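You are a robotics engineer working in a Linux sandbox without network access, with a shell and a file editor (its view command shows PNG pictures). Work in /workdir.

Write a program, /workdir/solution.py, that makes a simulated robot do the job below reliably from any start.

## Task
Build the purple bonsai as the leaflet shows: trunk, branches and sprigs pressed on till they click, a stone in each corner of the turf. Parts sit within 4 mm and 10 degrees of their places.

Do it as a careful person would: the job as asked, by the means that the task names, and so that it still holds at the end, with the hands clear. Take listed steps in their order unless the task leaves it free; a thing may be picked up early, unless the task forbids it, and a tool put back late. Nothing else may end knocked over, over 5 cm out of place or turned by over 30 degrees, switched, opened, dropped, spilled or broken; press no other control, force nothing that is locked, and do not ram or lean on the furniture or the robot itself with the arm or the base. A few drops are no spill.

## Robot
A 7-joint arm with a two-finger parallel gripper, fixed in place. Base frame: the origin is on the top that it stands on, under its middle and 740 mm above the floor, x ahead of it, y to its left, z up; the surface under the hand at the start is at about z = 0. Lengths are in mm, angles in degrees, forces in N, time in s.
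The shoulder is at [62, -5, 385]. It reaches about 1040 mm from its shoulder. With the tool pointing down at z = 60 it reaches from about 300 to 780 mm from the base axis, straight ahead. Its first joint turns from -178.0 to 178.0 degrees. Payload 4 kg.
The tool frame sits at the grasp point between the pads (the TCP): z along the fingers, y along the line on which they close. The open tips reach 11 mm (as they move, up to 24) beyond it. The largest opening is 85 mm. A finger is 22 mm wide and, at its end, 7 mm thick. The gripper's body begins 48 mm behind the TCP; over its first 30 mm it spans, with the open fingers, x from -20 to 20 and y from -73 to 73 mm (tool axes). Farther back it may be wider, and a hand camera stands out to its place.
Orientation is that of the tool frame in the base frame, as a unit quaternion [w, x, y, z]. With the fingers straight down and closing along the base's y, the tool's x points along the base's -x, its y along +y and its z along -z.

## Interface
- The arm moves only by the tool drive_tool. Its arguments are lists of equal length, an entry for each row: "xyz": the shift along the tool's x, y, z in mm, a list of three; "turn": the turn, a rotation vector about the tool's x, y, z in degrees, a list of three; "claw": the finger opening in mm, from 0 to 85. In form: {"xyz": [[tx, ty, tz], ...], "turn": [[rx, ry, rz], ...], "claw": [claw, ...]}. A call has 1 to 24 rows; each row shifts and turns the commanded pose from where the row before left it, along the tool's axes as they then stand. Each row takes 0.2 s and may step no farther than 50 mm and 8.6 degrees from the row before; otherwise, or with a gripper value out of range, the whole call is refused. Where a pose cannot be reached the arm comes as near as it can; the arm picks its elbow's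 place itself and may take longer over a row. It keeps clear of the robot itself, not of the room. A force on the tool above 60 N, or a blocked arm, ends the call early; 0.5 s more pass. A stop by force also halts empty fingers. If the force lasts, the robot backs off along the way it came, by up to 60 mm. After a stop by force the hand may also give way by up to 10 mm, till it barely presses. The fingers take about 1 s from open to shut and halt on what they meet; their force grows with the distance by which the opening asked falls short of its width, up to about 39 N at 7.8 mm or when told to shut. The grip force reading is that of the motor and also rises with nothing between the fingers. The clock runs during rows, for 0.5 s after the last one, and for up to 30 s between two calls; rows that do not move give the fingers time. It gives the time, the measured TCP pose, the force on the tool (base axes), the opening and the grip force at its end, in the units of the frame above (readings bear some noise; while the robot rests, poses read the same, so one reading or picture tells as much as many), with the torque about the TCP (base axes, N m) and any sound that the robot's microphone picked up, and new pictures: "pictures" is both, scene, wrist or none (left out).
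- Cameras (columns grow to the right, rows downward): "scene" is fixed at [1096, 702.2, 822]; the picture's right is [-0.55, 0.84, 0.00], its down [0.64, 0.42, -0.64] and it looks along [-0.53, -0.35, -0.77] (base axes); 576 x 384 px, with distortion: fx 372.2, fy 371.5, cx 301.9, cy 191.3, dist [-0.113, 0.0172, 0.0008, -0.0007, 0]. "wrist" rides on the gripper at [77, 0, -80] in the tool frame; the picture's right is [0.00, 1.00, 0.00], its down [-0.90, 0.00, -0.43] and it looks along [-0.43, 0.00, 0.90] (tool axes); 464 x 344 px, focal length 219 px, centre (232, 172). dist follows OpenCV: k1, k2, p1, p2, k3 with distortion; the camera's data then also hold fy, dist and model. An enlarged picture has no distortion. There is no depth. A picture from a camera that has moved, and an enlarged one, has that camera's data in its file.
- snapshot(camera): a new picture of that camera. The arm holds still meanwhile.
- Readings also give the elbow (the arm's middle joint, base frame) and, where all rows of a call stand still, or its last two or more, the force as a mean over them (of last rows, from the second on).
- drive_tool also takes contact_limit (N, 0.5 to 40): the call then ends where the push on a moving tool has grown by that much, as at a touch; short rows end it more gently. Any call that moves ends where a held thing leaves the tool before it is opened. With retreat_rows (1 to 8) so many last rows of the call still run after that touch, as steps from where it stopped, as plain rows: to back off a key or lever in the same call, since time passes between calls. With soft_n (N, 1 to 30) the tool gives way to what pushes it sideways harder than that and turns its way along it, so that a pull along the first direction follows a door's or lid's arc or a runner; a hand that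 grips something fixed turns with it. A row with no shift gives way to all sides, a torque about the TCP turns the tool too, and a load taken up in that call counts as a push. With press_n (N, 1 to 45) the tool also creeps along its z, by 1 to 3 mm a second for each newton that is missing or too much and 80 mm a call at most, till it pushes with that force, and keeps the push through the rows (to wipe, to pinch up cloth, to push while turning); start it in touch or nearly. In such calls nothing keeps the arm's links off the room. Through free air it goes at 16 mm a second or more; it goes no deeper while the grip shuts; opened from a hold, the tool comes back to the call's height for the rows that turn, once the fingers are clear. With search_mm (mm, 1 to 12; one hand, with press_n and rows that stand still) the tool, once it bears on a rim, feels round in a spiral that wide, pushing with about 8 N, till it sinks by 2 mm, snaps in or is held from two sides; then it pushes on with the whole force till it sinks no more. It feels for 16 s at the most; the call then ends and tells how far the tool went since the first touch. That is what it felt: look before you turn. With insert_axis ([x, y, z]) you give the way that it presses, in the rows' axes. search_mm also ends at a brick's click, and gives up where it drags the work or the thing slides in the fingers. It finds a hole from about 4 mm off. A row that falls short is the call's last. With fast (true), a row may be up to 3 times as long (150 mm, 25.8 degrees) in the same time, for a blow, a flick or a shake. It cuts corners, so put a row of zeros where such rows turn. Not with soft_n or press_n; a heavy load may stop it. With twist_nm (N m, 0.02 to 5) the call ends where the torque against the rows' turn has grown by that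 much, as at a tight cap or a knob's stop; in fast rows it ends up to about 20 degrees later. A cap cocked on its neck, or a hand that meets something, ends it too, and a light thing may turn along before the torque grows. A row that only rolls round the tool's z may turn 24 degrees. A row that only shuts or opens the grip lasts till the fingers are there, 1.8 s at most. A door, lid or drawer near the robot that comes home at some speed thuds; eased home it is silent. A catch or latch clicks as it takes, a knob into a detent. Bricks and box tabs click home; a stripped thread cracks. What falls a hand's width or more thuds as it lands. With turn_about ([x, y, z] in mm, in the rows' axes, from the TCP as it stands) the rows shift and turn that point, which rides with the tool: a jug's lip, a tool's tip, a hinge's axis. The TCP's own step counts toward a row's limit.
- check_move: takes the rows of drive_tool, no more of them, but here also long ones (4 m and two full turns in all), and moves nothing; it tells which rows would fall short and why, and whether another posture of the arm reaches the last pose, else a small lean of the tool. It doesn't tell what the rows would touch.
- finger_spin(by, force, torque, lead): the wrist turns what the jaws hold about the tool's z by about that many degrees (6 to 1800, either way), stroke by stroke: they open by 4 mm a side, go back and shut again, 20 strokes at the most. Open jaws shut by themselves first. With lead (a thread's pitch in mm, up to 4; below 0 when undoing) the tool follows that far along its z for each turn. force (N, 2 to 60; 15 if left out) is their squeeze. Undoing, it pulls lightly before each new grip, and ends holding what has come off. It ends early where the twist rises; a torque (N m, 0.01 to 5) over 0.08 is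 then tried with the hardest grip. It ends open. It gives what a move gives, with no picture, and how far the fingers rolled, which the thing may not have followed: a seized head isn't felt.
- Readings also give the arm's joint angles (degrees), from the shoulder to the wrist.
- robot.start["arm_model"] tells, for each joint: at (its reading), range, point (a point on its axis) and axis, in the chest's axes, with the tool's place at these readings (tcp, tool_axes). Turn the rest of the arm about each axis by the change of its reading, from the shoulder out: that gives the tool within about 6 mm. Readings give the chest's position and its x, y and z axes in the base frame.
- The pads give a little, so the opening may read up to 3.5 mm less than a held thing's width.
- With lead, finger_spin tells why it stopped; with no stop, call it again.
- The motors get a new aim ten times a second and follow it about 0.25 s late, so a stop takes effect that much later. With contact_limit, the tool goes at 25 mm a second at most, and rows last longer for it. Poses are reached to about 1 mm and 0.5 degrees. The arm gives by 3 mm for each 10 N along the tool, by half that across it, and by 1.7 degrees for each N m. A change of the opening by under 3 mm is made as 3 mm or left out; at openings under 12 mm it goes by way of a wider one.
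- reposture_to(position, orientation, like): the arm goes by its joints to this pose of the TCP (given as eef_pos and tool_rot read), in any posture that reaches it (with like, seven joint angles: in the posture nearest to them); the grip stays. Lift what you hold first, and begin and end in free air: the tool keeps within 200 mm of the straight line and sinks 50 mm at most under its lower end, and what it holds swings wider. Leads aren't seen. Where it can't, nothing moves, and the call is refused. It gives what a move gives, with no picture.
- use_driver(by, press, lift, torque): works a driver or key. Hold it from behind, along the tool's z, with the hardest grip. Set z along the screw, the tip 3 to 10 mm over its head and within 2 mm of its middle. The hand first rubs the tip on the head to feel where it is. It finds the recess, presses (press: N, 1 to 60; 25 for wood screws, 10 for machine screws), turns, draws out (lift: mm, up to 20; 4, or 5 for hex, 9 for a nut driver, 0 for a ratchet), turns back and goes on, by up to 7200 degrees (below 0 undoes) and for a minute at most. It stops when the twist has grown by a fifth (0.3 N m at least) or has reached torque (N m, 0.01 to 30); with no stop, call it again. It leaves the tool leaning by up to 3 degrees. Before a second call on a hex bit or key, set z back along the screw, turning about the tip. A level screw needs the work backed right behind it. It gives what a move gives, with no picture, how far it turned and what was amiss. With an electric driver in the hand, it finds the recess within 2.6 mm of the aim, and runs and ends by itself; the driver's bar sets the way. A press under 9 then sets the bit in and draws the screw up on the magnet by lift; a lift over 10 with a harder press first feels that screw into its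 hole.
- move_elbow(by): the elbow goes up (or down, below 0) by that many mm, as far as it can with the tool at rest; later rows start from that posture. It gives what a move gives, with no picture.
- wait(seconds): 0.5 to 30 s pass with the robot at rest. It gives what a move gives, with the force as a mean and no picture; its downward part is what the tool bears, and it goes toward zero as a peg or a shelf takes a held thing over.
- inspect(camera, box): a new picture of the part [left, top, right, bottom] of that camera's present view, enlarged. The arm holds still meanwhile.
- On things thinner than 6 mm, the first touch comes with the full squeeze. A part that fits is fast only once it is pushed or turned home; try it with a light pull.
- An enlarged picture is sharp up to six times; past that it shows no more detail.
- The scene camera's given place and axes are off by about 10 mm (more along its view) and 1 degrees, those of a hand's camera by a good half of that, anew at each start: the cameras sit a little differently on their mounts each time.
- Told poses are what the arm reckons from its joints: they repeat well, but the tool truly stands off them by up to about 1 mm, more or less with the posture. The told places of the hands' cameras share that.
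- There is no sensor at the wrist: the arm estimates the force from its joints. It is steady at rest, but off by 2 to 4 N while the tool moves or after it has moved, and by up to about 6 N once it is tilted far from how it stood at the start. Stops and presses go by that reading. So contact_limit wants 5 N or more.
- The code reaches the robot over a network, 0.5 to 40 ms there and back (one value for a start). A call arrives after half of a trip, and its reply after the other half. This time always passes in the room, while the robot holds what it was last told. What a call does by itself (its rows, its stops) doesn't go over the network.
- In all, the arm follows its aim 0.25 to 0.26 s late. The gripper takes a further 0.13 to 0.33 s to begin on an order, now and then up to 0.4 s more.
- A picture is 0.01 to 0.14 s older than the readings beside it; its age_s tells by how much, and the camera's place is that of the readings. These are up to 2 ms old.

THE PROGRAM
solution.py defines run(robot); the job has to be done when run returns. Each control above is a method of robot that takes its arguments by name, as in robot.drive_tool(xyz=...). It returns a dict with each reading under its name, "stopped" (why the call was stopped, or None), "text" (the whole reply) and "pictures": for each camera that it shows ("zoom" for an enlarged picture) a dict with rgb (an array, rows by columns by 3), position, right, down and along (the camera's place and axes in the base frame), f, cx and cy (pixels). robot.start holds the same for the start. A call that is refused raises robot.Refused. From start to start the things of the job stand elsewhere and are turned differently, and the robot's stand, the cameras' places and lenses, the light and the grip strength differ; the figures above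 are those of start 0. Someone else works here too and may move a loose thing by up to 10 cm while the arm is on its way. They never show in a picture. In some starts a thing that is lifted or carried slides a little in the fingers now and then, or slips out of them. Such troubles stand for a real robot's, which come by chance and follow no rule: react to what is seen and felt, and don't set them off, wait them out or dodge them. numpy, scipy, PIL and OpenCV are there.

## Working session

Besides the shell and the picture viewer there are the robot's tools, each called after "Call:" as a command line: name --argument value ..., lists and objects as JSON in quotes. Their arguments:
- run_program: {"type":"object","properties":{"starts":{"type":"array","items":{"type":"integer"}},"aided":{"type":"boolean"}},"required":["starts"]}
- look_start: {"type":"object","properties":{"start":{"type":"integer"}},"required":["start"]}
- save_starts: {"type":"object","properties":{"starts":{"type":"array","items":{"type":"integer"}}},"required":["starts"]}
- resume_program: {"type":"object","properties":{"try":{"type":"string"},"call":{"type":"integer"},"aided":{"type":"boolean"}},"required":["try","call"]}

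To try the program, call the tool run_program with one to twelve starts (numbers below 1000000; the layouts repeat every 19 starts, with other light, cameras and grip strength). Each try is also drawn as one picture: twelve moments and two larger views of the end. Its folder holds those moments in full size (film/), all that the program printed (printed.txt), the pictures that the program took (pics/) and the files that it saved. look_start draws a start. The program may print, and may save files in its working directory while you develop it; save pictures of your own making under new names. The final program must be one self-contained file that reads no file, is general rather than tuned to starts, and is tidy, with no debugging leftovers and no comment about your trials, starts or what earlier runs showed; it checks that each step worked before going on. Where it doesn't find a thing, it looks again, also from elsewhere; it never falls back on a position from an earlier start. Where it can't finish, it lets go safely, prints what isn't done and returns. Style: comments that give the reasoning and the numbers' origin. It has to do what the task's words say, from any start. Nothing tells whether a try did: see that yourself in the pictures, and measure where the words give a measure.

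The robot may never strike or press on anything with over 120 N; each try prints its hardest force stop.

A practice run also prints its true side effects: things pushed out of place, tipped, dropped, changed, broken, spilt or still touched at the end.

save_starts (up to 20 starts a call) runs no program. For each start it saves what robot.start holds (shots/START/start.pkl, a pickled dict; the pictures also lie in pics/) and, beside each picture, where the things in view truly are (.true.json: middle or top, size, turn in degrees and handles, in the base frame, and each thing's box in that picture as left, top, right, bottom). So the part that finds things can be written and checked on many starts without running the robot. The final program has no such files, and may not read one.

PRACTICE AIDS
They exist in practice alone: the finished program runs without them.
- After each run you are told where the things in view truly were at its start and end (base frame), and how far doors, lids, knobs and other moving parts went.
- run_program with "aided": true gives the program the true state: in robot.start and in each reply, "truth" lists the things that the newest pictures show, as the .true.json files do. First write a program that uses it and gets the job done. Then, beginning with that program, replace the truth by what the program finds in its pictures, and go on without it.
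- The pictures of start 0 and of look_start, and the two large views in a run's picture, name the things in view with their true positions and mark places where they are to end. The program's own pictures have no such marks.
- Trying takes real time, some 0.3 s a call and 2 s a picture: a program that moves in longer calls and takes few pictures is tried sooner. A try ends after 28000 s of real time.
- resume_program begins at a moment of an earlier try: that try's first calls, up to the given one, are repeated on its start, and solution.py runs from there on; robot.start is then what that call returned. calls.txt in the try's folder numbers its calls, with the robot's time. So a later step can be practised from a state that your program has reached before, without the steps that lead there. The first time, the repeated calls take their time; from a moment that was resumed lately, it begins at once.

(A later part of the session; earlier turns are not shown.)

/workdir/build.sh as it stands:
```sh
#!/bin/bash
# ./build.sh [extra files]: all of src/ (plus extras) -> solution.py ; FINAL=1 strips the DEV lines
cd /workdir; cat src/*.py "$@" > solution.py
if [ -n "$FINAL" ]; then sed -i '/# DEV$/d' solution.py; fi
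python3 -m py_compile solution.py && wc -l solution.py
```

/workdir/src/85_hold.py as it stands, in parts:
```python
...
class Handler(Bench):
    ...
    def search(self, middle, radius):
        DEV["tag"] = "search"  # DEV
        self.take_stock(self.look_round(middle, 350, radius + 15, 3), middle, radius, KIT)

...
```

```bash
cd /workdir && FINAL=1 ./build.sh && cat > tmp/t60.py <<'EOF'
import glob,re
rows=[]
for f in sorted(glob.glob('/workdir/runs/0[2-4]*/log.txt')):
    L=open(f).read().splitlines(); step=None; det=False
    for i,l in enumerate(L):
        if '=====' in l: step=l.split('=====')[1].strip()
        if re.search(r'\bgrip \d+ cost',l) and step and ('branch' in step or 'trunk' in step) and 'sprig' not in step:
            out='?'
            for m in L[i+1:i+400]:
                if 'TROUBLE' in m: out=m.split('TROUBLE')[1].strip(); break
                if 'laid down' in m: out='laid'; break
                if 'line up' in m: out='lineup'; break
            rows.append((f.split('/')[3],step,l[l.index('cost'):][:110],out))
import collections
c=collections.Counter()
for r in rows:
    w=float(re.search(r'width (\S+)',r[2]).group(1))
    c[(w, 'ok-'+r[3] if r[3] in('laid','lineup') else 'slip' if 'slip' in r[3] else 'other')]+=1
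for k in sorted(c): print(k,c[k])
for r in rows:
    if r[3] not in ('lineup',): print(*r)
EOF
python tmp/t60.py | cut -c1-220
```

```text
2767 solution.py
(10.0, 'ok-laid') 6
(11.0, 'ok-laid') 56
(11.0, 'other') 4
(12.0, 'ok-laid') 2
(12.0, 'ok-lineup') 7
(12.0, 'other') 2
(12.0, 'slip') 1
(13.0, 'ok-laid') 2
(14.0, 'ok-laid') 29
(14.0, 'other') 3
(15.0, 'ok-laid') 3
(15.0, 'ok-lineup') 25
(15.0, 'other') 4
(15.0, 'slip') 2
(16.0, 'ok-laid') 1
(16.0, 'ok-lineup') 1
(16.0, 'slip') 1
(17.0, 'ok-laid') 3
(17.0, 'other') 2
(18.0, 'ok-laid') 1
(19.0, 'ok-laid') 3
(19.0, 'ok-lineup') 1
(21.0, 'ok-laid') 231
(21.0, 'ok-lineup') 193
(21.0, 'other') 28
(21.0, 'slip') 14
(24.0, 'ok-laid') 27
(24.0, 'slip') 1
(27.0, 'ok-laid') 3
(27.0, 'ok-lineup') 1
(27.0, 'other') 1
(31.0, 'ok-laid') 1
022_start0 forked branch cost 5.1 width 11.0 z in part [ 0.4 -0.8 -0.4] at [19.2 44.3 59.1] z [-0.  -0.3 -0.9] laid
023_start0 trunk cost 0.6 width 19.0 z in part [-0.3 -0.7 -0.6] at [  5.1   0.6 127.6] z [ 0.3  0.7 -0.6] laid
023_start0 long branch cost 5.4 width 15.0 z in part [ 0.5  0.1 -0.9] at [ 9.4 -2.4 48.3] z [ 0.4  0.2 -0.9] laid
023_start0 long branch cost 1.8 width 21.0 z in part [-0.3  0.  -1. ] at [ 4.8 -0.  32.8] z [-0.1 -0.  -1. ] the planter has been moved
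023_start0 short branch cost 0.8 width 21.0 z in part [ 0.  0. -1.] at [ 0.   0.  33.4] z [ 0.  0. -1.] the short branch has been moved
023_start0 short branch cost 0.8 width 21.0 z in part [ 0.  0. -1.] at [ 0.   0.  33.4] z [ 0.  0. -1.] the short branch does not click
023_start0 short branch cost 4.8 width 11.0 z in part [ 0.2  0.2 -1. ] at [38.5 30.9 72.1] z [ 0.  -0.7 -0.7] laid
023_start1 trunk cost 9.1 width 24.0 z in part [ 0.8 -0.3 -0.6] at [-20.6  48.8 105.2] z [ 0.8 -0.  -0.5] laid
023_start1 trunk cost 0.6 width 19.0 z in part [ 0.5 -0.6 -0.7] at [ -4.   -1.2 128.5] z [-0.5  0.5 -0.7] laid
023_start1 long branch cost 4.1 width 21.0 z in part [ 0.7  0.2 -0.7] at [-16.9  -4.5  32.5] z [ 0.6  0.3 -0.7] laid
023_start1 short branch cost 8.8 width 14.0 z in part [-0.3  0.3 -0.9] at [ 45.1 -39.9  67.9] z [ 0.4 -0.6 -0.7] laid
023_start1 forked branch cost 4.7 width 11.0 z in part [ 0.2 -0.1 -1. ] at [21.9 32.3 71.8] z [ 0.4 -0.4 -0.9] laid
023_start1 forked branch cost 1.5 width 21.0 z in part [ 0.3  0.  -1. ] at [-4.8  0.  32.8] z [ 0.1  0.1 -1. ] the forked branch has slipped out of the fingers
023_start1 forked branch cost 3.5 width 21.0 z in part [ 0.5 -0.5 -0.7] at [-12.4  12.4  32.5] z [ 0.4 -0.2 -0.9] laid
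023_start1 forked branch cost 4.6 width 24.0 z in part [ 0.4 -0.8 -0.5] at [-9.2 17.6 26.4] z [ 0.1  0.1 -1. ] laid
023_start2 trunk cost 8.7 width 21.0 z in part [ 0.6 -0.6 -0.5] at [-14.4  57.4 105.1] z [ 0.8 -0.  -0.5] laid
023_start2 trunk cost 0.6 width 19.0 z in part [ 0.5 -0.6 -0.7] at [ -4.   -1.2 128.5] z [-0.5  0.5 -0.7] laid
023_start2 long branch cost 5.2 width 15.0 z in part [ 0.5 -0.1 -0.8] at [ 9.8  1.7 49.9] z [ 0.5 -0.  -0.9] laid
023_start2 short branch cost 5.2 width 11.0 z in part [-0.3 -0.3 -0.9] at [47.6 40.  70.1] z [ 0.3  0.4 -0.9] laid
023_start2 short branch cost 5.0 width 14.0 z in part [ 0.7  0.3 -0.7] at [32.4 30.4 71.6] z [ 0.2 -0.6 -0.7] laid
023_start2 short branch cost 5.0 width 10.0 z in part [-0.2  0.5 -0.9] at [41.3 11.5 60.1] z [-0.   0.5 -0.8] laid
023_start2 short branch cost 1.7 width 21.0 z in part [ 0.  0. -1.] at [ 0.   0.  33.4] z [ 0.   0.8 -0.6] the fingers did not get round the short branch
023_start2 short branch cost 2.3 width 21.0 z in part [ 0.  0. -1.] at [ 0.   0.  33.4] z [ 0.   0.8 -0.6] the fingers did not get round the short branch
023_start2 short branch cost 3.2 width 21.0 z in part [ 0.  0. -1.] at [ 0.   0.  33.4] z [ 0.   0.8 -0.6] the fingers did not get round the short branch
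023_start2 short branch cost 5.9 width 21.0 z in part [ 0.  0. -1.] at [ 0.   0.  33.4] z [ 0.   0.8 -0.6] the fingers did not get round the short branch
023_start2 short branch cost 5.9 width 21.0 z in part [ 0.  0. -1.] at [ 0.   0.  33.4] z [ 0.   0.8 -0.6] the fingers did not get round the short branch
023_start2 short branch cost 7.4 width 21.0 z in part [ 0.  0. -1.] at [ 0.   0.  33.4] z [ 0.   0.8 -0.6] the fingers did not get round the short branch
023_start2 forked branch cost 28.5 width 10.0 z in part [-0.9  0.   0.5] at [68.4 -3.1 15.9] z [ 0.7 -0.4 -0.5] laid
023_start2 forked branch cost 26.4 width 21.0 z in part [-0.8 -0.2  0.5] at [19.1  5.1  3.6] z [ 0.   0.2 -1. ] laid
023_start2 forked branch cost 26.4 width 21.0 z in part [-0.8 -0.2  0.5] at [19.1  5.1  3.6] z [ 0.   0.2 -1. ] laid
023_start2 forked branch cost 26.4 width 21.0 z in part [-0.8 -0.2  0.5] at [19.1  5.1  3.6] z [ 0.1  0.2 -1. ] laid
023_start2 forked branch cost 26.6 width 21.0 z in part [-0.8 -0.2  0.5] at [19.1  5.1  3.6] z [ 0.   0.2 -1. ] laid
023_start2 forked branch cost 26.6 width 21.0 z in part [-0.8 -0.2  0.5] at [19.1  5.1  3.6] z [ 0.   0.2 -1. ] laid
023_start2 forked branch cost 26.6 width 21.0 z in part [-0.8 -0.2  0.5] at [19.1  5.1  3.6] z [ 0.   0.2 -1. ] laid
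023_start2 forked branch cost 26.6 width 21.0 z in part [-0.8 -0.2  0.5] at [19.1  5.1  3.6] z [ 0.   0.2 -1. ] laid
023_start2 forked branch cost 26.6 width 21.0 z in part [-0.8 -0.2  0.5] at [19.1  5.1  3.6] z [ 0.   0.2 -1. ] laid
023_start2 forked branch cost 26.6 width 21.0 z in part [-0.8 -0.2  0.5] at [19.1  5.1  3.6] z [ 0.   0.2 -1. ] laid
023_start2 forked branch cost 26.6 width 21.0 z in part [-0.8 -0.2  0.5] at [19.1  5.1  3.6] z [ 0.   0.2 -1. ] laid
023_start2 forked branch cost 26.6 width 21.0 z in part [-0.8 -0.2  0.5] at [19.1  5.1  3.6] z [ 0.   0.2 -1. ] laid
023_start2 forked branch cost 26.6 width 21.0 z in part [-0.8 -0.2  0.5] at [19.1  5.1  3.6] z [ 0.   0.2 -1. ] laid
023_start2 forked branch cost 26.6 width 21.0 z in part [-0.8 -0.2  0.5] at [19.1  5.1  3.6] z [ 0.   0.2 -1. ] laid
023_start2 forked branch cost 26.6 width 21.0 z in part [-0.8 -0.2  0.5] at [19.1  5.1  3.6] z [ 0.   0.2 -1. ] laid
023_start2 forked branch cost 26.6 width 21.0 z in part [-0.8 -0.2  0.5] at [19.1  5.1  3.6] z [ 0.   0.2 -1. ] laid
023_start2 forked branch cost 26.6 width 21.0 z in part [-0.8 -0.2  0.5] at [19.1  5.1  3.6] z [ 0.   0.2 -1. ] laid
023_start2 forked branch cost 26.6 width 21.0 z in part [-0.8 -0.2  0.5] at [19.1  5.1  3.6] z [ 0.   0.2 -1. ] laid
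023_start2 forked branch cost 26.6 width 21.0 z in part [-0.8 -0.2  0.5] at [19.1  5.1  3.6] z [ 0.   0.2 -1. ] laid
023_start2 forked branch cost 26.6 width 21.0 z in part [-0.8 -0.2  0.5] at [19.1  5.1  3.6] z [ 0.   0.2 -1. ] laid
023_start2 forked branch cost 26.6 width 21.0 z in part [-0.8 -0.2  0.5] at [19.1  5.1  3.6] z [ 0.   0.2 -1. ] laid
023_start2 forked branch cost 26.6 width 21.0 z in part [-0.8 -0.2  0.5] at [19.1  5.1  3.6] z [ 0.   0.2 -1. ] laid
023_start2 forked branch cost 26.6 width 21.0 z in part [-0.8 -0.2  0.5] at [19.1  5.1  3.6] z [ 0.   0.2 -1. ] laid
023_start2 forked branch cost 26.6 width 21.0 z in part [-0.8 -0.2  0.5] at [19.1  5.1  3.6] z [ 0.   0.2 -1. ] laid
023_start3 trunk cost 31.3 width 24.0 z in part [-0.8 -0.4  0.4] at [13.4 51.1 90.9] z [ 0.8 -0.3 -0.6] laid
023_start3 trunk cost 0.7 width 16.0 z in part [-0.7 -0.4 -0.6] at [  8.9  -3.1 127.9] z [ 0.2  0.7 -0.6] laid
023_start3 long branch cost 4.7 width 21.0 z in part [ 0.6  0.4 -0.7] at [-15.2  -8.7  32.5] z [ 0.7 -0.1 -0.7] laid
023_start3 short branch cost 3.2 width 24.0 z in part [ 0.5  0.5 -0.7] at [-11.7 -13.1  32.5] z [ 0.3 -0.6 -0.7] laid
023_start3 short branch cost 3.2 width 21.0 z in part [ 0.6  0.6 -0.5] at [-14.  -14.   26.4] z [-0.3 -0.2 -0.9] laid
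023_start3 short branch cost 3.3 width 21.0 z in part [ 0.6  0.6 -0.5] at [-14.  -14.   26.4] z [-0.3 -0.2 -0.9] laid
023_start3 short branch cost 3.2 width 21.0 z in part [ 0.6  0.6 -0.5] at [-14.  -14.   26.4] z [-0.3 -0.3 -0.9] laid
023_start3 short branch cost 3.3 width 21.0 z in part [ 0.6  0.6 -0.5] at [-14.  -14.   26.4] z [-0.3 -0.2 -0.9] laid
023_start3 short branch cost 3.2 width 21.0 z in part [ 0.6  0.6 -0.5] at [-14.  -14.   26.4] z [-0.3 -0.2 -0.9] laid
023_start3 short branch cost 3.2 width 21.0 z in part [ 0.6  0.6 -0.5] at [-14.  -14.   26.4] z [-0.3 -0.2 -0.9] laid
023_start3 short branch cost 3.2 width 21.0 z in part [ 0.6  0.6 -0.5] at [-14.  -14.   26.4] z [-0.3 -0.3 -0.9] the short branch has slipped out of the fingers
023_start3 short branch cost 3.0 width 21.0 z in part [ 0.6  0.6 -0.5] at [-14.  -14.   26.4] z [-0.3 -0.3 -0.9] laid
023_start3 short branch cost 3.3 width 21.0 z in part [ 0.6  0.6 -0.5] at [-14.  -14.   26.4] z [-0.3 -0.3 -0.9] laid
023_start3 short branch cost 0.8 width 21.0 z in part [ 0.  0. -1.] at [ 0.   0.  33.4] z [-0.  0. -1.] the short branch does not click
023_start3 forked branch cost 4.5 width 21.0 z in part [ 0.5 -0.5 -0.7] at [-12.4  12.4  32.5] z [ 0.   0.2 -1. ] laid
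024_start0 long branch cost 10.0 width 21.0 z in part [ 0.5 -0.  -0.9] at [-9.2  0.  30.9] z [ 0.5  0.1 -0.9] laid
024_start0 forked branch cost 10.4 width 11.0 z in part [-0.  -0.2 -1. ] at [26.  33.6 71.3] z [ 0.9  0.1 -0.5] laid
024_start0 forked branch cost 15.4 width 11.0 z in part [ 0.2  0.2 -1. ] at [ 27.5 -36.7  75.2] z [ 0.7  0.1 -0.7] laid
025_start0 long branch cost 8.2 width 21.0 z in part [ 0.5 -0.  -0.9] at [-9.2  0.  30.9] z [ 0.5  0.1 -0.9] laid
025_start0 forked branch cost 10.2 width 11.0 z in part [ 0.4 -0.7 -0.6] at [18.9 44.  64. ] z [ 0.3  0.  -1. ] the forked branch is not to be made out in the fingers
025_start0 forked branch cost 15.5 width 14.0 z in part [ 0.4 -0.1 -0.9] at [20.5 33.1 69. ] z [ 0.7  0.2 -0.7] the arm was stopped on its way (the arm was blocked (upper arm on something outside); the commanded pose is 
025_start1 trunk cost 8.5 width 21.0 z in part [ 0.4 -0.4 -0.8] at [ -9.3  50.4 108.5] z [ 0.7  0.4 -0.5] laid
025_start1 long branch cost 8.8 width 21.0 z in part [ 0.3 -0.  -1. ] at [-4.8  0.  32.8] z [ 0.2  0.1 -1. ] laid
025_start1 short branch cost 12.4 width 17.0 z in part [-0.   0.7 -0.7] at [ 43.3 -44.   62.4] z [ 0.1 -0.3 -0.9] the short branch is not to be made out in the fingers
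025_start2 trunk cost 8.0 width 24.0 z in part [ 0.2 -0.5 -0.8] at [ -2.7  53.5 110.3] z [ 0.7  0.4 -0.6] laid
025_start2 long branch cost 8.3 width 21.0 z in part [ 0.4  0.3 -0.9] at [-8.  -4.6 30.9] z [ 0.3  0.3 -0.9] laid
025_start2 short branch cost 22.4 width 11.0 z in part [-0.4 -0.4 -0.8] at [48.4 41.4 72.3] z [ 0.3  0.5 -0.8] laid
025_start2 forked branch cost 9.7 width 21.0 z in part [ 0.6 -0.6 -0.5] at [-14.   14.   26.4] z [ 0.2  0.3 -0.9] laid
025_start2 forked branch cost 14.3 width 24.0 z in part [ 0.5  0.5 -0.7] at [-12.1 -12.7  32.5] z [ 0.3 -0.3 -0.9] laid
025_start2 forked branch cost 20.2 width 11.0 z in part [ 0.2  0.9 -0.5] at [ 26.1 -46.4  72.9] z [ 0.1  0.  -1. ] laid
025_start2 forked branch cost 25.0 width 11.0 z in part [ 0.3  0.1 -1. ] at [21.8 32.8 71. ] z [ 0.8 -0.4 -0.5] laid
025_start2 forked branch cost 28.5 width 11.0 z in part [-0.6  0.4 -0.6] at [ 41.4 -39.   71.3] z [ 0.9 -0.  -0.5] laid
025_start2 forked branch cost 27.9 width 11.0 z in part [-0.2  0.5 -0.9] at [ 33.8 -37.4  74. ] z [-0.4 -0.5 -0.8] laid
025_start2 forked branch cost 27.7 width 24.0 z in part [ 0.5  0.5 -0.7] at [-12.1 -12.7  32.5] z [ 0.3 -0.3 -0.9] laid
025_start2 forked branch cost 28.0 width 24.0 z in part [ 0.5  0.5 -0.7] at [-12.1 -12.7  32.5] z [ 0.3 -0.3 -0.9] laid
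025_start2 forked branch cost 28.0 width 24.0 z in part [ 0.5  0.5 -0.7] at [-12.1 -12.7  32.5] z [ 0.3 -0.3 -0.9] laid
025_start2 forked branch cost 28.0 width 24.0 z in part [ 0.5  0.5 -0.7] at [-12.1 -12.7  32.5] z [ 0.3 -0.3 -0.9] laid
025_start2 forked branch cost 28.0 width 24.0 z in part [ 0.5  0.5 -0.7] at [-12.1 -12.7  32.5] z [ 0.3 -0.3 -0.9] laid
025_start2 forked branch cost 28.0 width 11.0 z in part [-0.2  0.3 -0.9] at [ 33.  -40.6  74. ] z [-0.3 -0.7 -0.7] laid
025_start4 trunk cost 12.0 width 27.0 z in part [-0.8 -0.5 -0. ] at [ 13.7  53.3 100.9] z [ 0.9  0.  -0.5] the trunk is not to be made out in the fingers
025_start4 trunk cost 8.4 width 21.0 z in part [-0.2 -1.  -0. ] at [  0.2  57.9 101.4] z [ 0. -0. -1.] laid
025_start4 long branch cost 8.8 width 21.0 z in part [ 0.5  0.5 -0.7] at [-12.4 -12.4  32.5] z [ 0.5  0.4 -0.7] laid
025_start4 forked branch cost 10.5 width 21.0 z in part [ 0.6 -0.6 -0.5] at [-14.   14.   26.4] z [-0.   0.4 -0.9] laid
030_start0 forked branch cost 5.5 width 11.0 z in part [ 0.1 -0.4 -0.9] at [26.8 35.1 71.8] z [ 0.7  0.1 -0.7] laid
030_start1 trunk cost 12.1 width 21.0 z in part [ 0.4 -0.4 -0.8] at [ -9.4  50.4 108.4] z [ 0.7  0.4 -0.5] laid
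030_start1 long branch cost 5.2 width 21.0 z in part [ 0.2 -0.1 -1. ] at [-4.6  1.2 32.8] z [ 0.2 -0.  -1. ] laid
030_start1 short branch cost 7.4 width 17.0 z in part [-0.   0.7 -0.7] at [ 43.3 -43.9  62.5] z [ 0.1 -0.3 -0.9] laid
030_start1 forked branch cost 4.9 width 11.0 z in part [ 0.1 -0.2 -1. ] at [24.  34.7 72.3] z [ 0.4 -0.3 -0.9] laid
030_start1 forked branch cost 1.7 width 21.0 z in part [ 0.3  0.  -1. ] at [-4.8  0.  32.8] z [ 0.1  0.1 -1. ] the arm was stopped on its way (the held thing left the tool; the commanded pose is now the measured one)
030_start1 forked branch cost 5.9 width 14.0 z in part [ 0.2 -0.8 -0.6] at [21.3 43.4 66.3] z [ 0.3  0.  -1. ] laid
030_start1 forked branch cost 5.1 width 21.0 z in part [ 0.5 -0.  -0.9] at [-9.2  0.  30.9] z [ 0.   0.3 -0.9] laid
030_start2 trunk cost 9.4 width 24.0 z in part [ 0.2 -0.5 -0.8] at [ -2.7  53.4 110.4] z [ 0.7  0.4 -0.6] laid
030_start2 long branch cost 5.1 width 21.0 z in part [ 0.7 -0.  -0.7] at [-17.5   0.   32.5] z [ 0.7  0.1 -0.7] laid
030_start2 forked branch cost 4.6 width 21.0 z in part [ 0.6 -0.6 -0.5] at [-14.   14.   26.4] z [ 0.2  0.3 -0.9] laid
030_start5 trunk cost 10.2 width 21.0 z in part [ 0.6 -0.4 -0.7] at [-14.1  46.1 114.9] z [ 0.8 -0.3 -0.5] laid
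030_start5 long branch cost 4.7 width 21.0 z in part [ 0.5  0.1 -0.9] at [-8.9 -2.4 30.9] z [ 0.3 -0.3 -0.9] laid
030_start5 short branch cost 6.4 width 11.0 z in part [-0.6  0.7 -0.4] at [ 50.7 -47.1  55.7] z [ 0.7 -0.6 -0.3] laid
030_start5 forked branch cost 6.0 width 11.0 z in part [-0.3  0.6 -0.8] at [ 34.5 -42.   68.7] z [ 0.5 -0.3 -0.8] laid
031_start26 short branch cost 6.2 width 10.0 z in part [ 0.7  0.3 -0.6] at [23.5 14.1 53.7] z [ 0.7  0.4 -0.6] laid
031_start27 trunk cost 3.9 width 21.0 z in part [-0.2 -0.7 -0.7] at [  0.3  50.5 106.8] z [ 0.7 -0.2 -0.7] the arm was stopped on its way (the held thing left the tool; the commanded pose is now the measured one)
031_start27 long branch cost 5.5 width 21.0 z in part [ 0.4  0.2 -0.9] at [-8.  -4.6 30.9] z [ 0.3  0.3 -0.9] laid
031_start27 short branch cost 6.3 width 17.0 z in part [ 0.8  0.4 -0.4] at [ 21.2 -38.6  56.4] z [ 0.7 -0.2 -0.7] laid
031_start27 forked branch cost 4.3 width 21.0 z in part [ 0.5 -0.5 -0.7] at [-12.4  12.4  32.5] z [ 0.3 -0.4 -0.9] laid
031_start27 forked branch cost 1.8 width 21.0 z in part [ 0.2  0.1 -1. ] at [-4.6 -1.2 32.8] z [ 0.   0.1 -1. ] the arm was stopped on its way (the held thing left the tool; the commanded pose is now the measured one)
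031_start27 forked branch cost 12.6 width 14.0 z in part [-0.7  0.7 -0. ] at [ 85.6 -11.9  45.7] z [-0. -0. -1.] laid
< truncated lines 150-342 >
...n part [-0.7  0.4  0.5] at [17.2 -9.9  3.6] z [ 0.1 -0.5 -0.9] laid
044_start12 long branch cost 26.3 width 21.0 z in part [-0.7  0.4  0.5] at [17.2 -9.9  3.6] z [ 0.1 -0.5 -0.9] laid
044_start12 long branch cost 26.3 width 21.0 z in part [-0.7  0.4  0.5] at [17.2 -9.9  3.6] z [ 0.1 -0.5 -0.9] laid
044_start12 long branch cost 26.3 width 21.0 z in part [-0.7  0.4  0.5] at [17.2 -9.9  3.6] z [ 0.1 -0.5 -0.9] laid
044_start12 long branch cost 26.3 width 21.0 z in part [-0.7  0.4  0.5] at [17.2 -9.9  3.6] z [ 0.1 -0.5 -0.9] laid
044_start12 long branch cost 26.3 width 21.0 z in part [-0.7  0.4  0.5] at [17.2 -9.9  3.6] z [ 0.1 -0.5 -0.9] laid
044_start12 long branch cost 26.3 width 21.0 z in part [-0.7  0.4  0.5] at [17.2 -9.9  3.6] z [ 0.1 -0.5 -0.9] laid
044_start12 long branch cost 26.3 width 21.0 z in part [-0.7  0.4  0.5] at [17.2 -9.9  3.6] z [ 0.1 -0.5 -0.9] laid
044_start12 long branch cost 26.3 width 21.0 z in part [-0.7  0.4  0.5] at [17.2 -9.9  3.6] z [ 0.1 -0.5 -0.9] laid
044_start12 long branch cost 26.3 width 21.0 z in part [-0.7  0.4  0.5] at [17.2 -9.9  3.6] z [ 0.1 -0.5 -0.9] laid
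044_start12 long branch cost 26.3 width 21.0 z in part [-0.7  0.4  0.5] at [17.2 -9.9  3.6] z [ 0.1 -0.5 -0.9] laid
044_start12 long branch cost 26.3 width 21.0 z in part [-0.7  0.4  0.5] at [17.2 -9.9  3.6] z [ 0.1 -0.5 -0.9] laid
044_start12 long branch cost 26.3 width 21.0 z in part [-0.7  0.4  0.5] at [17.2 -9.9  3.6] z [ 0.1 -0.5 -0.9] laid
044_start12 long branch cost 26.4 width 21.0 z in part [-0.7  0.4  0.5] at [17.2 -9.9  3.6] z [ 0.1 -0.5 -0.9] laid
044_start12 long branch cost 26.3 width 21.0 z in part [-0.7  0.4  0.5] at [17.2 -9.9  3.6] z [ 0.1 -0.5 -0.9] laid
044_start12 long branch cost 26.3 width 21.0 z in part [-0.7  0.4  0.5] at [17.2 -9.9  3.6] z [ 0.1 -0.5 -0.9] laid
044_start12 long branch cost 26.3 width 21.0 z in part [-0.7  0.4  0.5] at [17.2 -9.9  3.6] z [ 0.1 -0.5 -0.9] laid
044_start12 long branch cost 26.3 width 21.0 z in part [-0.7  0.4  0.5] at [17.2 -9.9  3.6] z [ 0.1 -0.5 -0.9] laid
044_start12 long branch cost 26.9 width 21.0 z in part [-0.8  0.4  0.5] at [17.2 -9.9  3.6] z [ 0.1 -0.5 -0.9] laid
044_start12 long branch cost 25.8 width 21.0 z in part [-0.9  0.   0.5] at [19.8  0.   3.6] z [-0.1 -0.4 -0.9] laid
044_start12 long branch cost 25.8 width 21.0 z in part [-0.9  0.   0.5] at [19.8  0.   3.6] z [-0.1 -0.4 -0.9] laid
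044_start12 long branch cost 25.8 width 21.0 z in part [-0.9  0.   0.5] at [19.8  0.   3.6] z [-0.1 -0.4 -0.9] laid
044_start15 trunk cost 31.3 width 21.0 z in part [-0.3 -0.5  0.8] at [ 5.1 52.1 88.8] z [ 0.7  0.4 -0.6] laid
044_start15 trunk cost 9.9 width 21.0 z in part [-0.  -0.9  0.3] at [-2.  57.8 94.7] z [ 0.4 -0.  -0.9] laid
044_start15 trunk cost 3.6 width 21.0 z in part [ 0.2 -0.7 -0.7] at [ -4.3  50.5 106.8] z [ 0.5 -0.5 -0.7] the trunk has slipped out of the fingers
044_start15 trunk cost 1.8 width 15.0 z in part [ 0.2 -0.6 -0.8] at [ -6.6   6.8 147.8] z [ 0.4 -0.8 -0.6] the trunk has been moved
044_start15 long branch cost 5.5 width 21.0 z in part [ 0.5 -0.5 -0.7] at [-12.4  12.4  32.5] z [ 0.6 -0.4 -0.7] laid
044_start15 long branch cost 1.8 width 21.0 z in part [-0.3  0.  -1. ] at [ 4.8 -0.  32.8] z [ 0.3  0.1 -0.9] the long branch is not in its place
044_start15 long branch cost 28.1 width 21.0 z in part [-0.9  0.   0.5] at [19.8  0.   3.6] z [ 0.5  0.2 -0.9] laid
044_start15 long branch cost 27.3 width 21.0 z in part [-0.9  0.   0.5] at [19.8  0.   3.6] z [-0.4 -0.1 -0.9] laid
044_start15 long branch cost 27.3 width 21.0 z in part [-0.9  0.   0.5] at [19.8  0.   3.6] z [-0.4 -0.1 -0.9] laid
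044_start15 long branch cost 27.4 width 21.0 z in part [-0.9  0.   0.5] at [19.8  0.   3.6] z [-0.4 -0.1 -0.9] laid
044_start15 long branch cost 27.4 width 21.0 z in part [-0.9  0.   0.5] at [19.8  0.   3.6] z [-0.4 -0.1 -0.9] laid
044_start15 long branch cost 27.3 width 21.0 z in part [-0.9  0.   0.5] at [19.8  0.   3.6] z [-0.4 -0.1 -0.9] laid
044_start15 long branch cost 27.4 width 21.0 z in part [-0.9  0.   0.5] at [19.8  0.   3.6] z [-0.4 -0.1 -0.9] laid
044_start15 long branch cost 27.4 width 21.0 z in part [-0.9  0.   0.5] at [19.8  0.   3.6] z [-0.4 -0.1 -0.9] laid
044_start15 long branch cost 27.4 width 21.0 z in part [-0.9  0.   0.5] at [19.8  0.   3.6] z [-0.4 -0.1 -0.9] laid
044_start15 long branch cost 27.4 width 21.0 z in part [-0.9  0.   0.5] at [19.8  0.   3.6] z [-0.4 -0.1 -0.9] laid
044_start15 long branch cost 27.3 width 21.0 z in part [-0.9  0.   0.5] at [19.8  0.   3.6] z [-0.4 -0.1 -0.9] laid
044_start15 long branch cost 27.4 width 21.0 z in part [-0.9  0.   0.5] at [19.8  0.   3.6] z [-0.4 -0.1 -0.9] laid
044_start15 long branch cost 27.3 width 21.0 z in part [-0.9  0.   0.5] at [19.8  0.   3.6] z [-0.4 -0.1 -0.9] laid
044_start15 long branch cost 27.3 width 21.0 z in part [-0.9  0.   0.5] at [19.8  0.   3.6] z [-0.4 -0.1 -0.9] laid
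044_start15 long branch cost 27.4 width 21.0 z in part [-0.9  0.   0.5] at [19.8  0.   3.6] z [-0.4 -0.1 -0.9] laid
044_start15 long branch cost 27.4 width 21.0 z in part [-0.9  0.   0.5] at [19.8  0.   3.6] z [-0.4 -0.1 -0.9] laid
044_start15 long branch cost 27.4 width 21.0 z in part [-0.9  0.   0.5] at [19.8  0.   3.6] z [-0.4 -0.1 -0.9] laid
044_start15 long branch cost 27.4 width 21.0 z in part [-0.9  0.   0.5] at [19.8  0.   3.6] z [-0.4 -0.1 -0.9] laid
044_start15 long branch cost 27.3 width 21.0 z in part [-0.9  0.   0.5] at [19.8  0.   3.6] z [-0.4 -0.1 -0.9] laid
044_start15 long branch cost 27.4 width 21.0 z in part [-0.9  0.   0.5] at [19.8  0.   3.6] z [-0.4 -0.1 -0.9] laid
044_start15 short branch cost 5.5 width 14.0 z in part [ 0.2  0.7 -0.7] at [ 37.4 -43.8  66.1] z [ 0.5  0.6 -0.7] laid
044_start15 forked branch cost 5.9 width 13.0 z in part [-0.2  0.6 -0.7] at [ 28.6 -27.3  56.5] z [ 0.4  0.  -0.9] laid
044_start15 long branch cost 26.4 width 21.0 z in part [-0.9  0.   0.5] at [19.8  0.   3.6] z [-0.4 -0.1 -0.9] laid
044_start15 long branch cost 25.8 width 21.0 z in part [-0.9  0.   0.5] at [19.8  0.   3.6] z [-0.1 -0.4 -0.9] laid
044_start15 long branch cost 25.8 width 21.0 z in part [-0.9  0.   0.5] at [19.8  0.   3.6] z [-0.1 -0.4 -0.9] laid
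044_start15 long branch cost 25.8 width 21.0 z in part [-0.9  0.   0.5] at [19.8  0.   3.6] z [-0.1 -0.4 -0.9] laid
044_start15 long branch cost 25.8 width 21.0 z in part [-0.9  0.   0.5] at [19.8  0.   3.6] z [-0.1 -0.4 -0.9] laid
044_start15 long branch cost 25.8 width 21.0 z in part [-0.9  0.   0.5] at [19.8  0.   3.6] z [-0.1 -0.4 -0.9] the long branch has slipped out of the fingers
044_start15 long branch cost 25.8 width 21.0 z in part [-0.9  0.   0.5] at [19.8  0.   3.6] z [-0.1 -0.4 -0.9] laid
044_start15 long branch cost 25.8 width 21.0 z in part [-0.9  0.   0.5] at [19.8  0.   3.6] z [-0.1 -0.4 -0.9] laid
044_start15 long branch cost 25.8 width 21.0 z in part [-0.9  0.   0.5] at [19.8  0.   3.6] z [-0.1 -0.4 -0.9] laid
044_start15 long branch cost 25.8 width 21.0 z in part [-0.9  0.   0.5] at [19.8  0.   3.6] z [-0.1 -0.4 -0.9] laid
044_start15 long branch cost 25.8 width 21.0 z in part [-0.9  0.   0.5] at [19.8  0.   3.6] z [-0.1 -0.4 -0.9] laid
044_start15 long branch cost 25.8 width 21.0 z in part [-0.9  0.   0.5] at [19.8  0.   3.6] z [-0.1 -0.4 -0.9] laid
044_start15 long branch cost 25.8 width 21.0 z in part [-0.9  0.   0.5] at [19.8  0.   3.6] z [-0.1 -0.4 -0.9] laid
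044_start15 long branch cost 25.8 width 21.0 z in part [-0.9  0.   0.5] at [19.8  0.   3.6] z [-0.1 -0.4 -0.9] laid
044_start15 long branch cost 25.8 width 21.0 z in part [-0.9  0.   0.5] at [19.8  0.   3.6] z [-0.1 -0.4 -0.9] laid
044_start15 long branch cost 25.8 width 21.0 z in part [-0.9  0.   0.5] at [19.8  0.   3.6] z [-0.1 -0.4 -0.9] laid
044_start15 long branch cost 25.8 width 21.0 z in part [-0.9  0.   0.5] at [19.8  0.   3.6] z [-0.1 -0.4 -0.9] laid
044_start15 long branch cost 25.8 width 21.0 z in part [-0.9  0.   0.5] at [19.8  0.   3.6] z [-0.1 -0.4 -0.9] laid
044_start15 long branch cost 25.8 width 21.0 z in part [-0.9  0.   0.5] at [19.8  0.   3.6] z [-0.1 -0.4 -0.9] laid
044_start15 long branch cost 25.8 width 21.0 z in part [-0.9  0.   0.5] at [19.8  0.   3.6] z [-0.1 -0.4 -0.9] laid
044_start15 long branch cost 25.8 width 21.0 z in part [-0.9  0.   0.5] at [19.8  0.   3.6] z [-0.1 -0.4 -0.9] laid
044_start15 long branch cost 25.8 width 21.0 z in part [-0.9  0.   0.5] at [19.8  0.   3.6] z [-0.1 -0.4 -0.9] laid
044_start15 long branch cost 26.2 width 21.0 z in part [-0.8  0.2  0.5] at [19.1 -5.1  3.6] z [ 0.1 -0.4 -0.9] laid
044_start15 long branch cost 25.8 width 21.0 z in part [-0.9  0.   0.5] at [19.8  0.   3.6] z [-0.1 -0.4 -0.9] laid
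044_start15 long branch cost 25.8 width 21.0 z in part [-0.9  0.   0.5] at [19.8  0.   3.6] z [-0.1 -0.4 -0.9] laid
044_start15 long branch cost 25.8 width 21.0 z in part [-0.9  0.   0.5] at [19.8  0.   3.6] z [-0.1 -0.4 -0.9] laid
044_start15 long branch cost 25.8 width 21.0 z in part [-0.9  0.   0.5] at [19.8  0.   3.6] z [-0.1 -0.4 -0.9] laid
044_start15 long branch cost 25.8 width 21.0 z in part [-0.9  0.   0.5] at [19.8  0.   3.6] z [-0.1 -0.4 -0.9] laid
044_start15 long branch cost 25.8 width 21.0 z in part [-0.9  0.   0.5] at [19.8  0.   3.6] z [-0.1 -0.4 -0.9] laid
044_start15 long branch cost 25.8 width 21.0 z in part [-0.9  0.   0.5] at [19.8  0.   3.6] z [-0.1 -0.4 -0.9] laid
044_start15 long branch cost 25.8 width 21.0 z in part [-0.9  0.   0.5] at [19.8  0.   3.6] z [-0.1 -0.4 -0.9] laid
044_start15 long branch cost 25.8 width 21.0 z in part [-0.9  0.   0.5] at [19.8  0.   3.6] z [-0.1 -0.4 -0.9] laid
044_start15 long branch cost 25.8 width 21.0 z in part [-0.9  0.   0.5] at [19.8  0.   3.6] z [-0.1 -0.4 -0.9] laid
044_start15 long branch cost 25.8 width 21.0 z in part [-0.9  0.   0.5] at [19.8  0.   3.6] z [-0.1 -0.4 -0.9] laid
044_start15 long branch cost 25.8 width 21.0 z in part [-0.9  0.   0.5] at [19.8  0.   3.6] z [-0.1 -0.4 -0.9] laid
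044_start15 long branch cost 25.8 width 21.0 z in part [-0.9  0.   0.5] at [19.8  0.   3.6] z [-0.1 -0.4 -0.9] laid
044_start15 long branch cost 25.8 width 21.0 z in part [-0.9  0.   0.5] at [19.8  0.   3.6] z [-0.1 -0.4 -0.9] laid
044_start15 long branch cost 25.8 width 21.0 z in part [-0.9  0.   0.5] at [19.8  0.   3.6] z [-0.1 -0.4 -0.9] laid
044_start15 long branch cost 25.8 width 21.0 z in part [-0.9  0.   0.5] at [19.8  0.   3.6] z [-0.1 -0.4 -0.9] laid
044_start15 long branch cost 25.8 width 21.0 z in part [-0.9  0.   0.5] at [19.8  0.   3.6] z [-0.1 -0.4 -0.9] the long branch has slipped out of the fingers
044_start15 long branch cost 25.8 width 21.0 z in part [-0.9  0.   0.5] at [19.8  0.   3.6] z [-0.1 -0.4 -0.9] laid
044_start15 long branch cost 25.8 width 21.0 z in part [-0.9  0.   0.5] at [19.8  0.   3.6] z [-0.1 -0.4 -0.9] laid
044_start15 long branch cost 25.8 width 21.0 z in part [-0.9  0.   0.5] at [19.8  0.   3.6] z [-0.1 -0.4 -0.9] the long branch has slipped out of the fingers
044_start3 trunk cost 28.7 width 21.0 z in part [-0.8 -0.4  0.4] at [11.7 49.3 94.1] z [ 0.8 -0.4 -0.5] laid
044_start3 long branch cost 3.1 width 21.0 z in part [ 0.2 -0.1 -1. ] at [-4.6  1.2 32.8] z [ 0.1 -0.2 -1. ] laid
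044_start3 short branch cost 6.8 width 15.0 z in part [ 0.5  0.6 -0.6] at [ 10.7 -14.7  45.2] z [ 0.4 -0.7 -0.6] the short branch has slipped out of the fingers
044_start3 short branch cost 9.2 width 11.0 z in part [ 0.1  1.  -0.3] at [ 38.  -51.6  57.5] z [ 0.4 -0.4 -0.9] the arm was stopped on its way (the held thing left the tool; the commanded pose is now the measured one)
044_start3 forked branch cost 4.9 width 11.0 z in part [ 0.2 -0.6 -0.8] at [24.6 37.4 69. ] z [-0.1 -0.1 -1. ] laid
044_start7 short branch cost 6.1 width 10.0 z in part [ 0.7  0.3 -0.6] at [23.5 14.  53.6] z [ 0.7  0.4 -0.6] laid
044_start7 forked branch cost 6.3 width 21.0 z in part [ 0.6 -0.6 -0.5] at [-14.   14.   26.4] z [ 0.2  0.3 -0.9] laid
045_start12 trunk cost 34.3 width 24.0 z in part [ 0.9 -0.3  0. ] at [-17.3  46.6  97.5] z [ 0.9 -0.  -0.5] laid
045_start12 trunk cost 8.4 width 24.0 z in part [ 0.5 -0.8 -0.3] at [-11.9  51.2 104.7] z [ 0.4  0.2 -0.9] laid
045_start12 long branch cost 4.6 width 21.0 z in part [ 0.7 -0.  -0.7] at [-17.5   0.   32.5] z [ 0.7 -0.1 -0.7] laid
045_start12 long branch cost 2.8 width 21.0 z in part [-0.3  0.  -1. ] at [ 4.8 -0.  32.8] z [ 0.2 -0.3 -0.9] the long branch is not in its place
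045_start12 long branch cost 12.6 width 12.0 z in part [-0.6  0.6  0.5] at [ 60.4 -34.4  38.5] z [ 0.1  0.4 -0.9] the arm was stopped on its way (the held thing left the tool; the commanded pose is now the measured one)
045_start12 long branch cost 14.6 width 27.0 z in part [0.2 0.7 0.6] at [ -2.9 -16.9  -5.6] z [ 0.8  0.2 -0.5] laid
045_start12 long branch cost 32.5 width 24.0 z in part [-0.2  0.3  0.9] at [  2.5  -8.1 -11.1] z [-0.4  0.3 -0.9] laid
045_start12 long branch cost 10.9 width 15.0 z in part [0.2 0.8 0.6] at [ 60.3 -17.3  17.7] z [-0.9  0.  -0.5] laid
045_start12 short branch cost 8.9 width 14.0 z in part [ 0.9 -0.  -0.3] at [ 25.6 -34.1  58. ] z [ 0.9  0.1 -0.5] laid
045_start12 forked branch cost 5.2 width 11.0 z in part [ 0.4  0.  -0.9] at [22.3 33.8 72.2] z [ 0.8 -0.  -0.6] laid
045_start12 forked branch cost 1.5 width 21.0 z in part [ 0.3  0.  -1. ] at [-4.8  0.  32.8] z [ 0.1  0.1 -1. ] the forked branch has slipped out of the fingers
045_start12 forked branch cost 1.5 width 21.0 z in part [ 0.3 -0.  -1. ] at [-4.8  0.  32.8] z [ 0.   0.1 -1. ] the forked branch is not in its place
045_start12 forked branch cost 16.4 width 17.0 z in part [0.2 1.  0. ] at [ 25.4 -45.8  61.3] z [ 0.3 -0.2 -0.9] the forked branch has been moved
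045_start12 forked branch cost 6.8 width 11.0 z in part [-0.2  0.2 -0.9] at [ 33.9 -36.4  74.4] z [ 0.7  0.2 -0.6] laid
045_start15 trunk cost 31.2 width 21.0 z in part [-0.5 -0.6  0.6] at [ 5.6 49.7 86.9] z [ 0.7  0.2 -0.7] laid
045_start15 trunk cost 10.4 width 21.0 z in part [-0.  -0.8  0.5] at [-3.  56.1 92.4] z [ 0.6  0.  -0.8] laid
045_start15 trunk cost 3.8 width 21.0 z in part [ 0.2 -0.7 -0.7] at [ -4.3  50.5 106.8] z [ 0.4 -0.6 -0.7] the trunk has slipped out of the fingers
045_start15 long branch cost 5.9 width 21.0 z in part [ 0.5 -0.5 -0.7] at [-12.4  12.4  32.5] z [ 0.6 -0.4 -0.7] laid
045_start15 long branch cost 1.9 width 21.0 z in part [-0.3  0.  -1. ] at [ 4.8 -0.  32.8] z [ 0.3  0.2 -0.9] the long branch has slipped out of the fingers
045_start15 long branch cost 2.1 width 21.0 z in part [-0.3  0.  -1. ] at [ 4.8 -0.  32.8] z [ 0.3  0.2 -0.9] the long branch is not in its place
045_start15 long branch cost 11.4 width 12.0 z in part [-0.6  0.6  0.5] at [ 62.8 -36.5  37.9] z [ 0.1  0.5 -0.8] laid
045_start15 short branch cost 5.9 width 14.0 z in part [ 0.6  0.4 -0.7] at [ 26.8 -41.9  64.3] z [ 0.7  0.1 -0.7] laid
045_start15 forked branch cost 7.5 width 11.0 z in part [-0.1  0.7 -0.7] at [ 32.2 -41.9  71.5] z [ 0.4  0.1 -0.9] laid
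```

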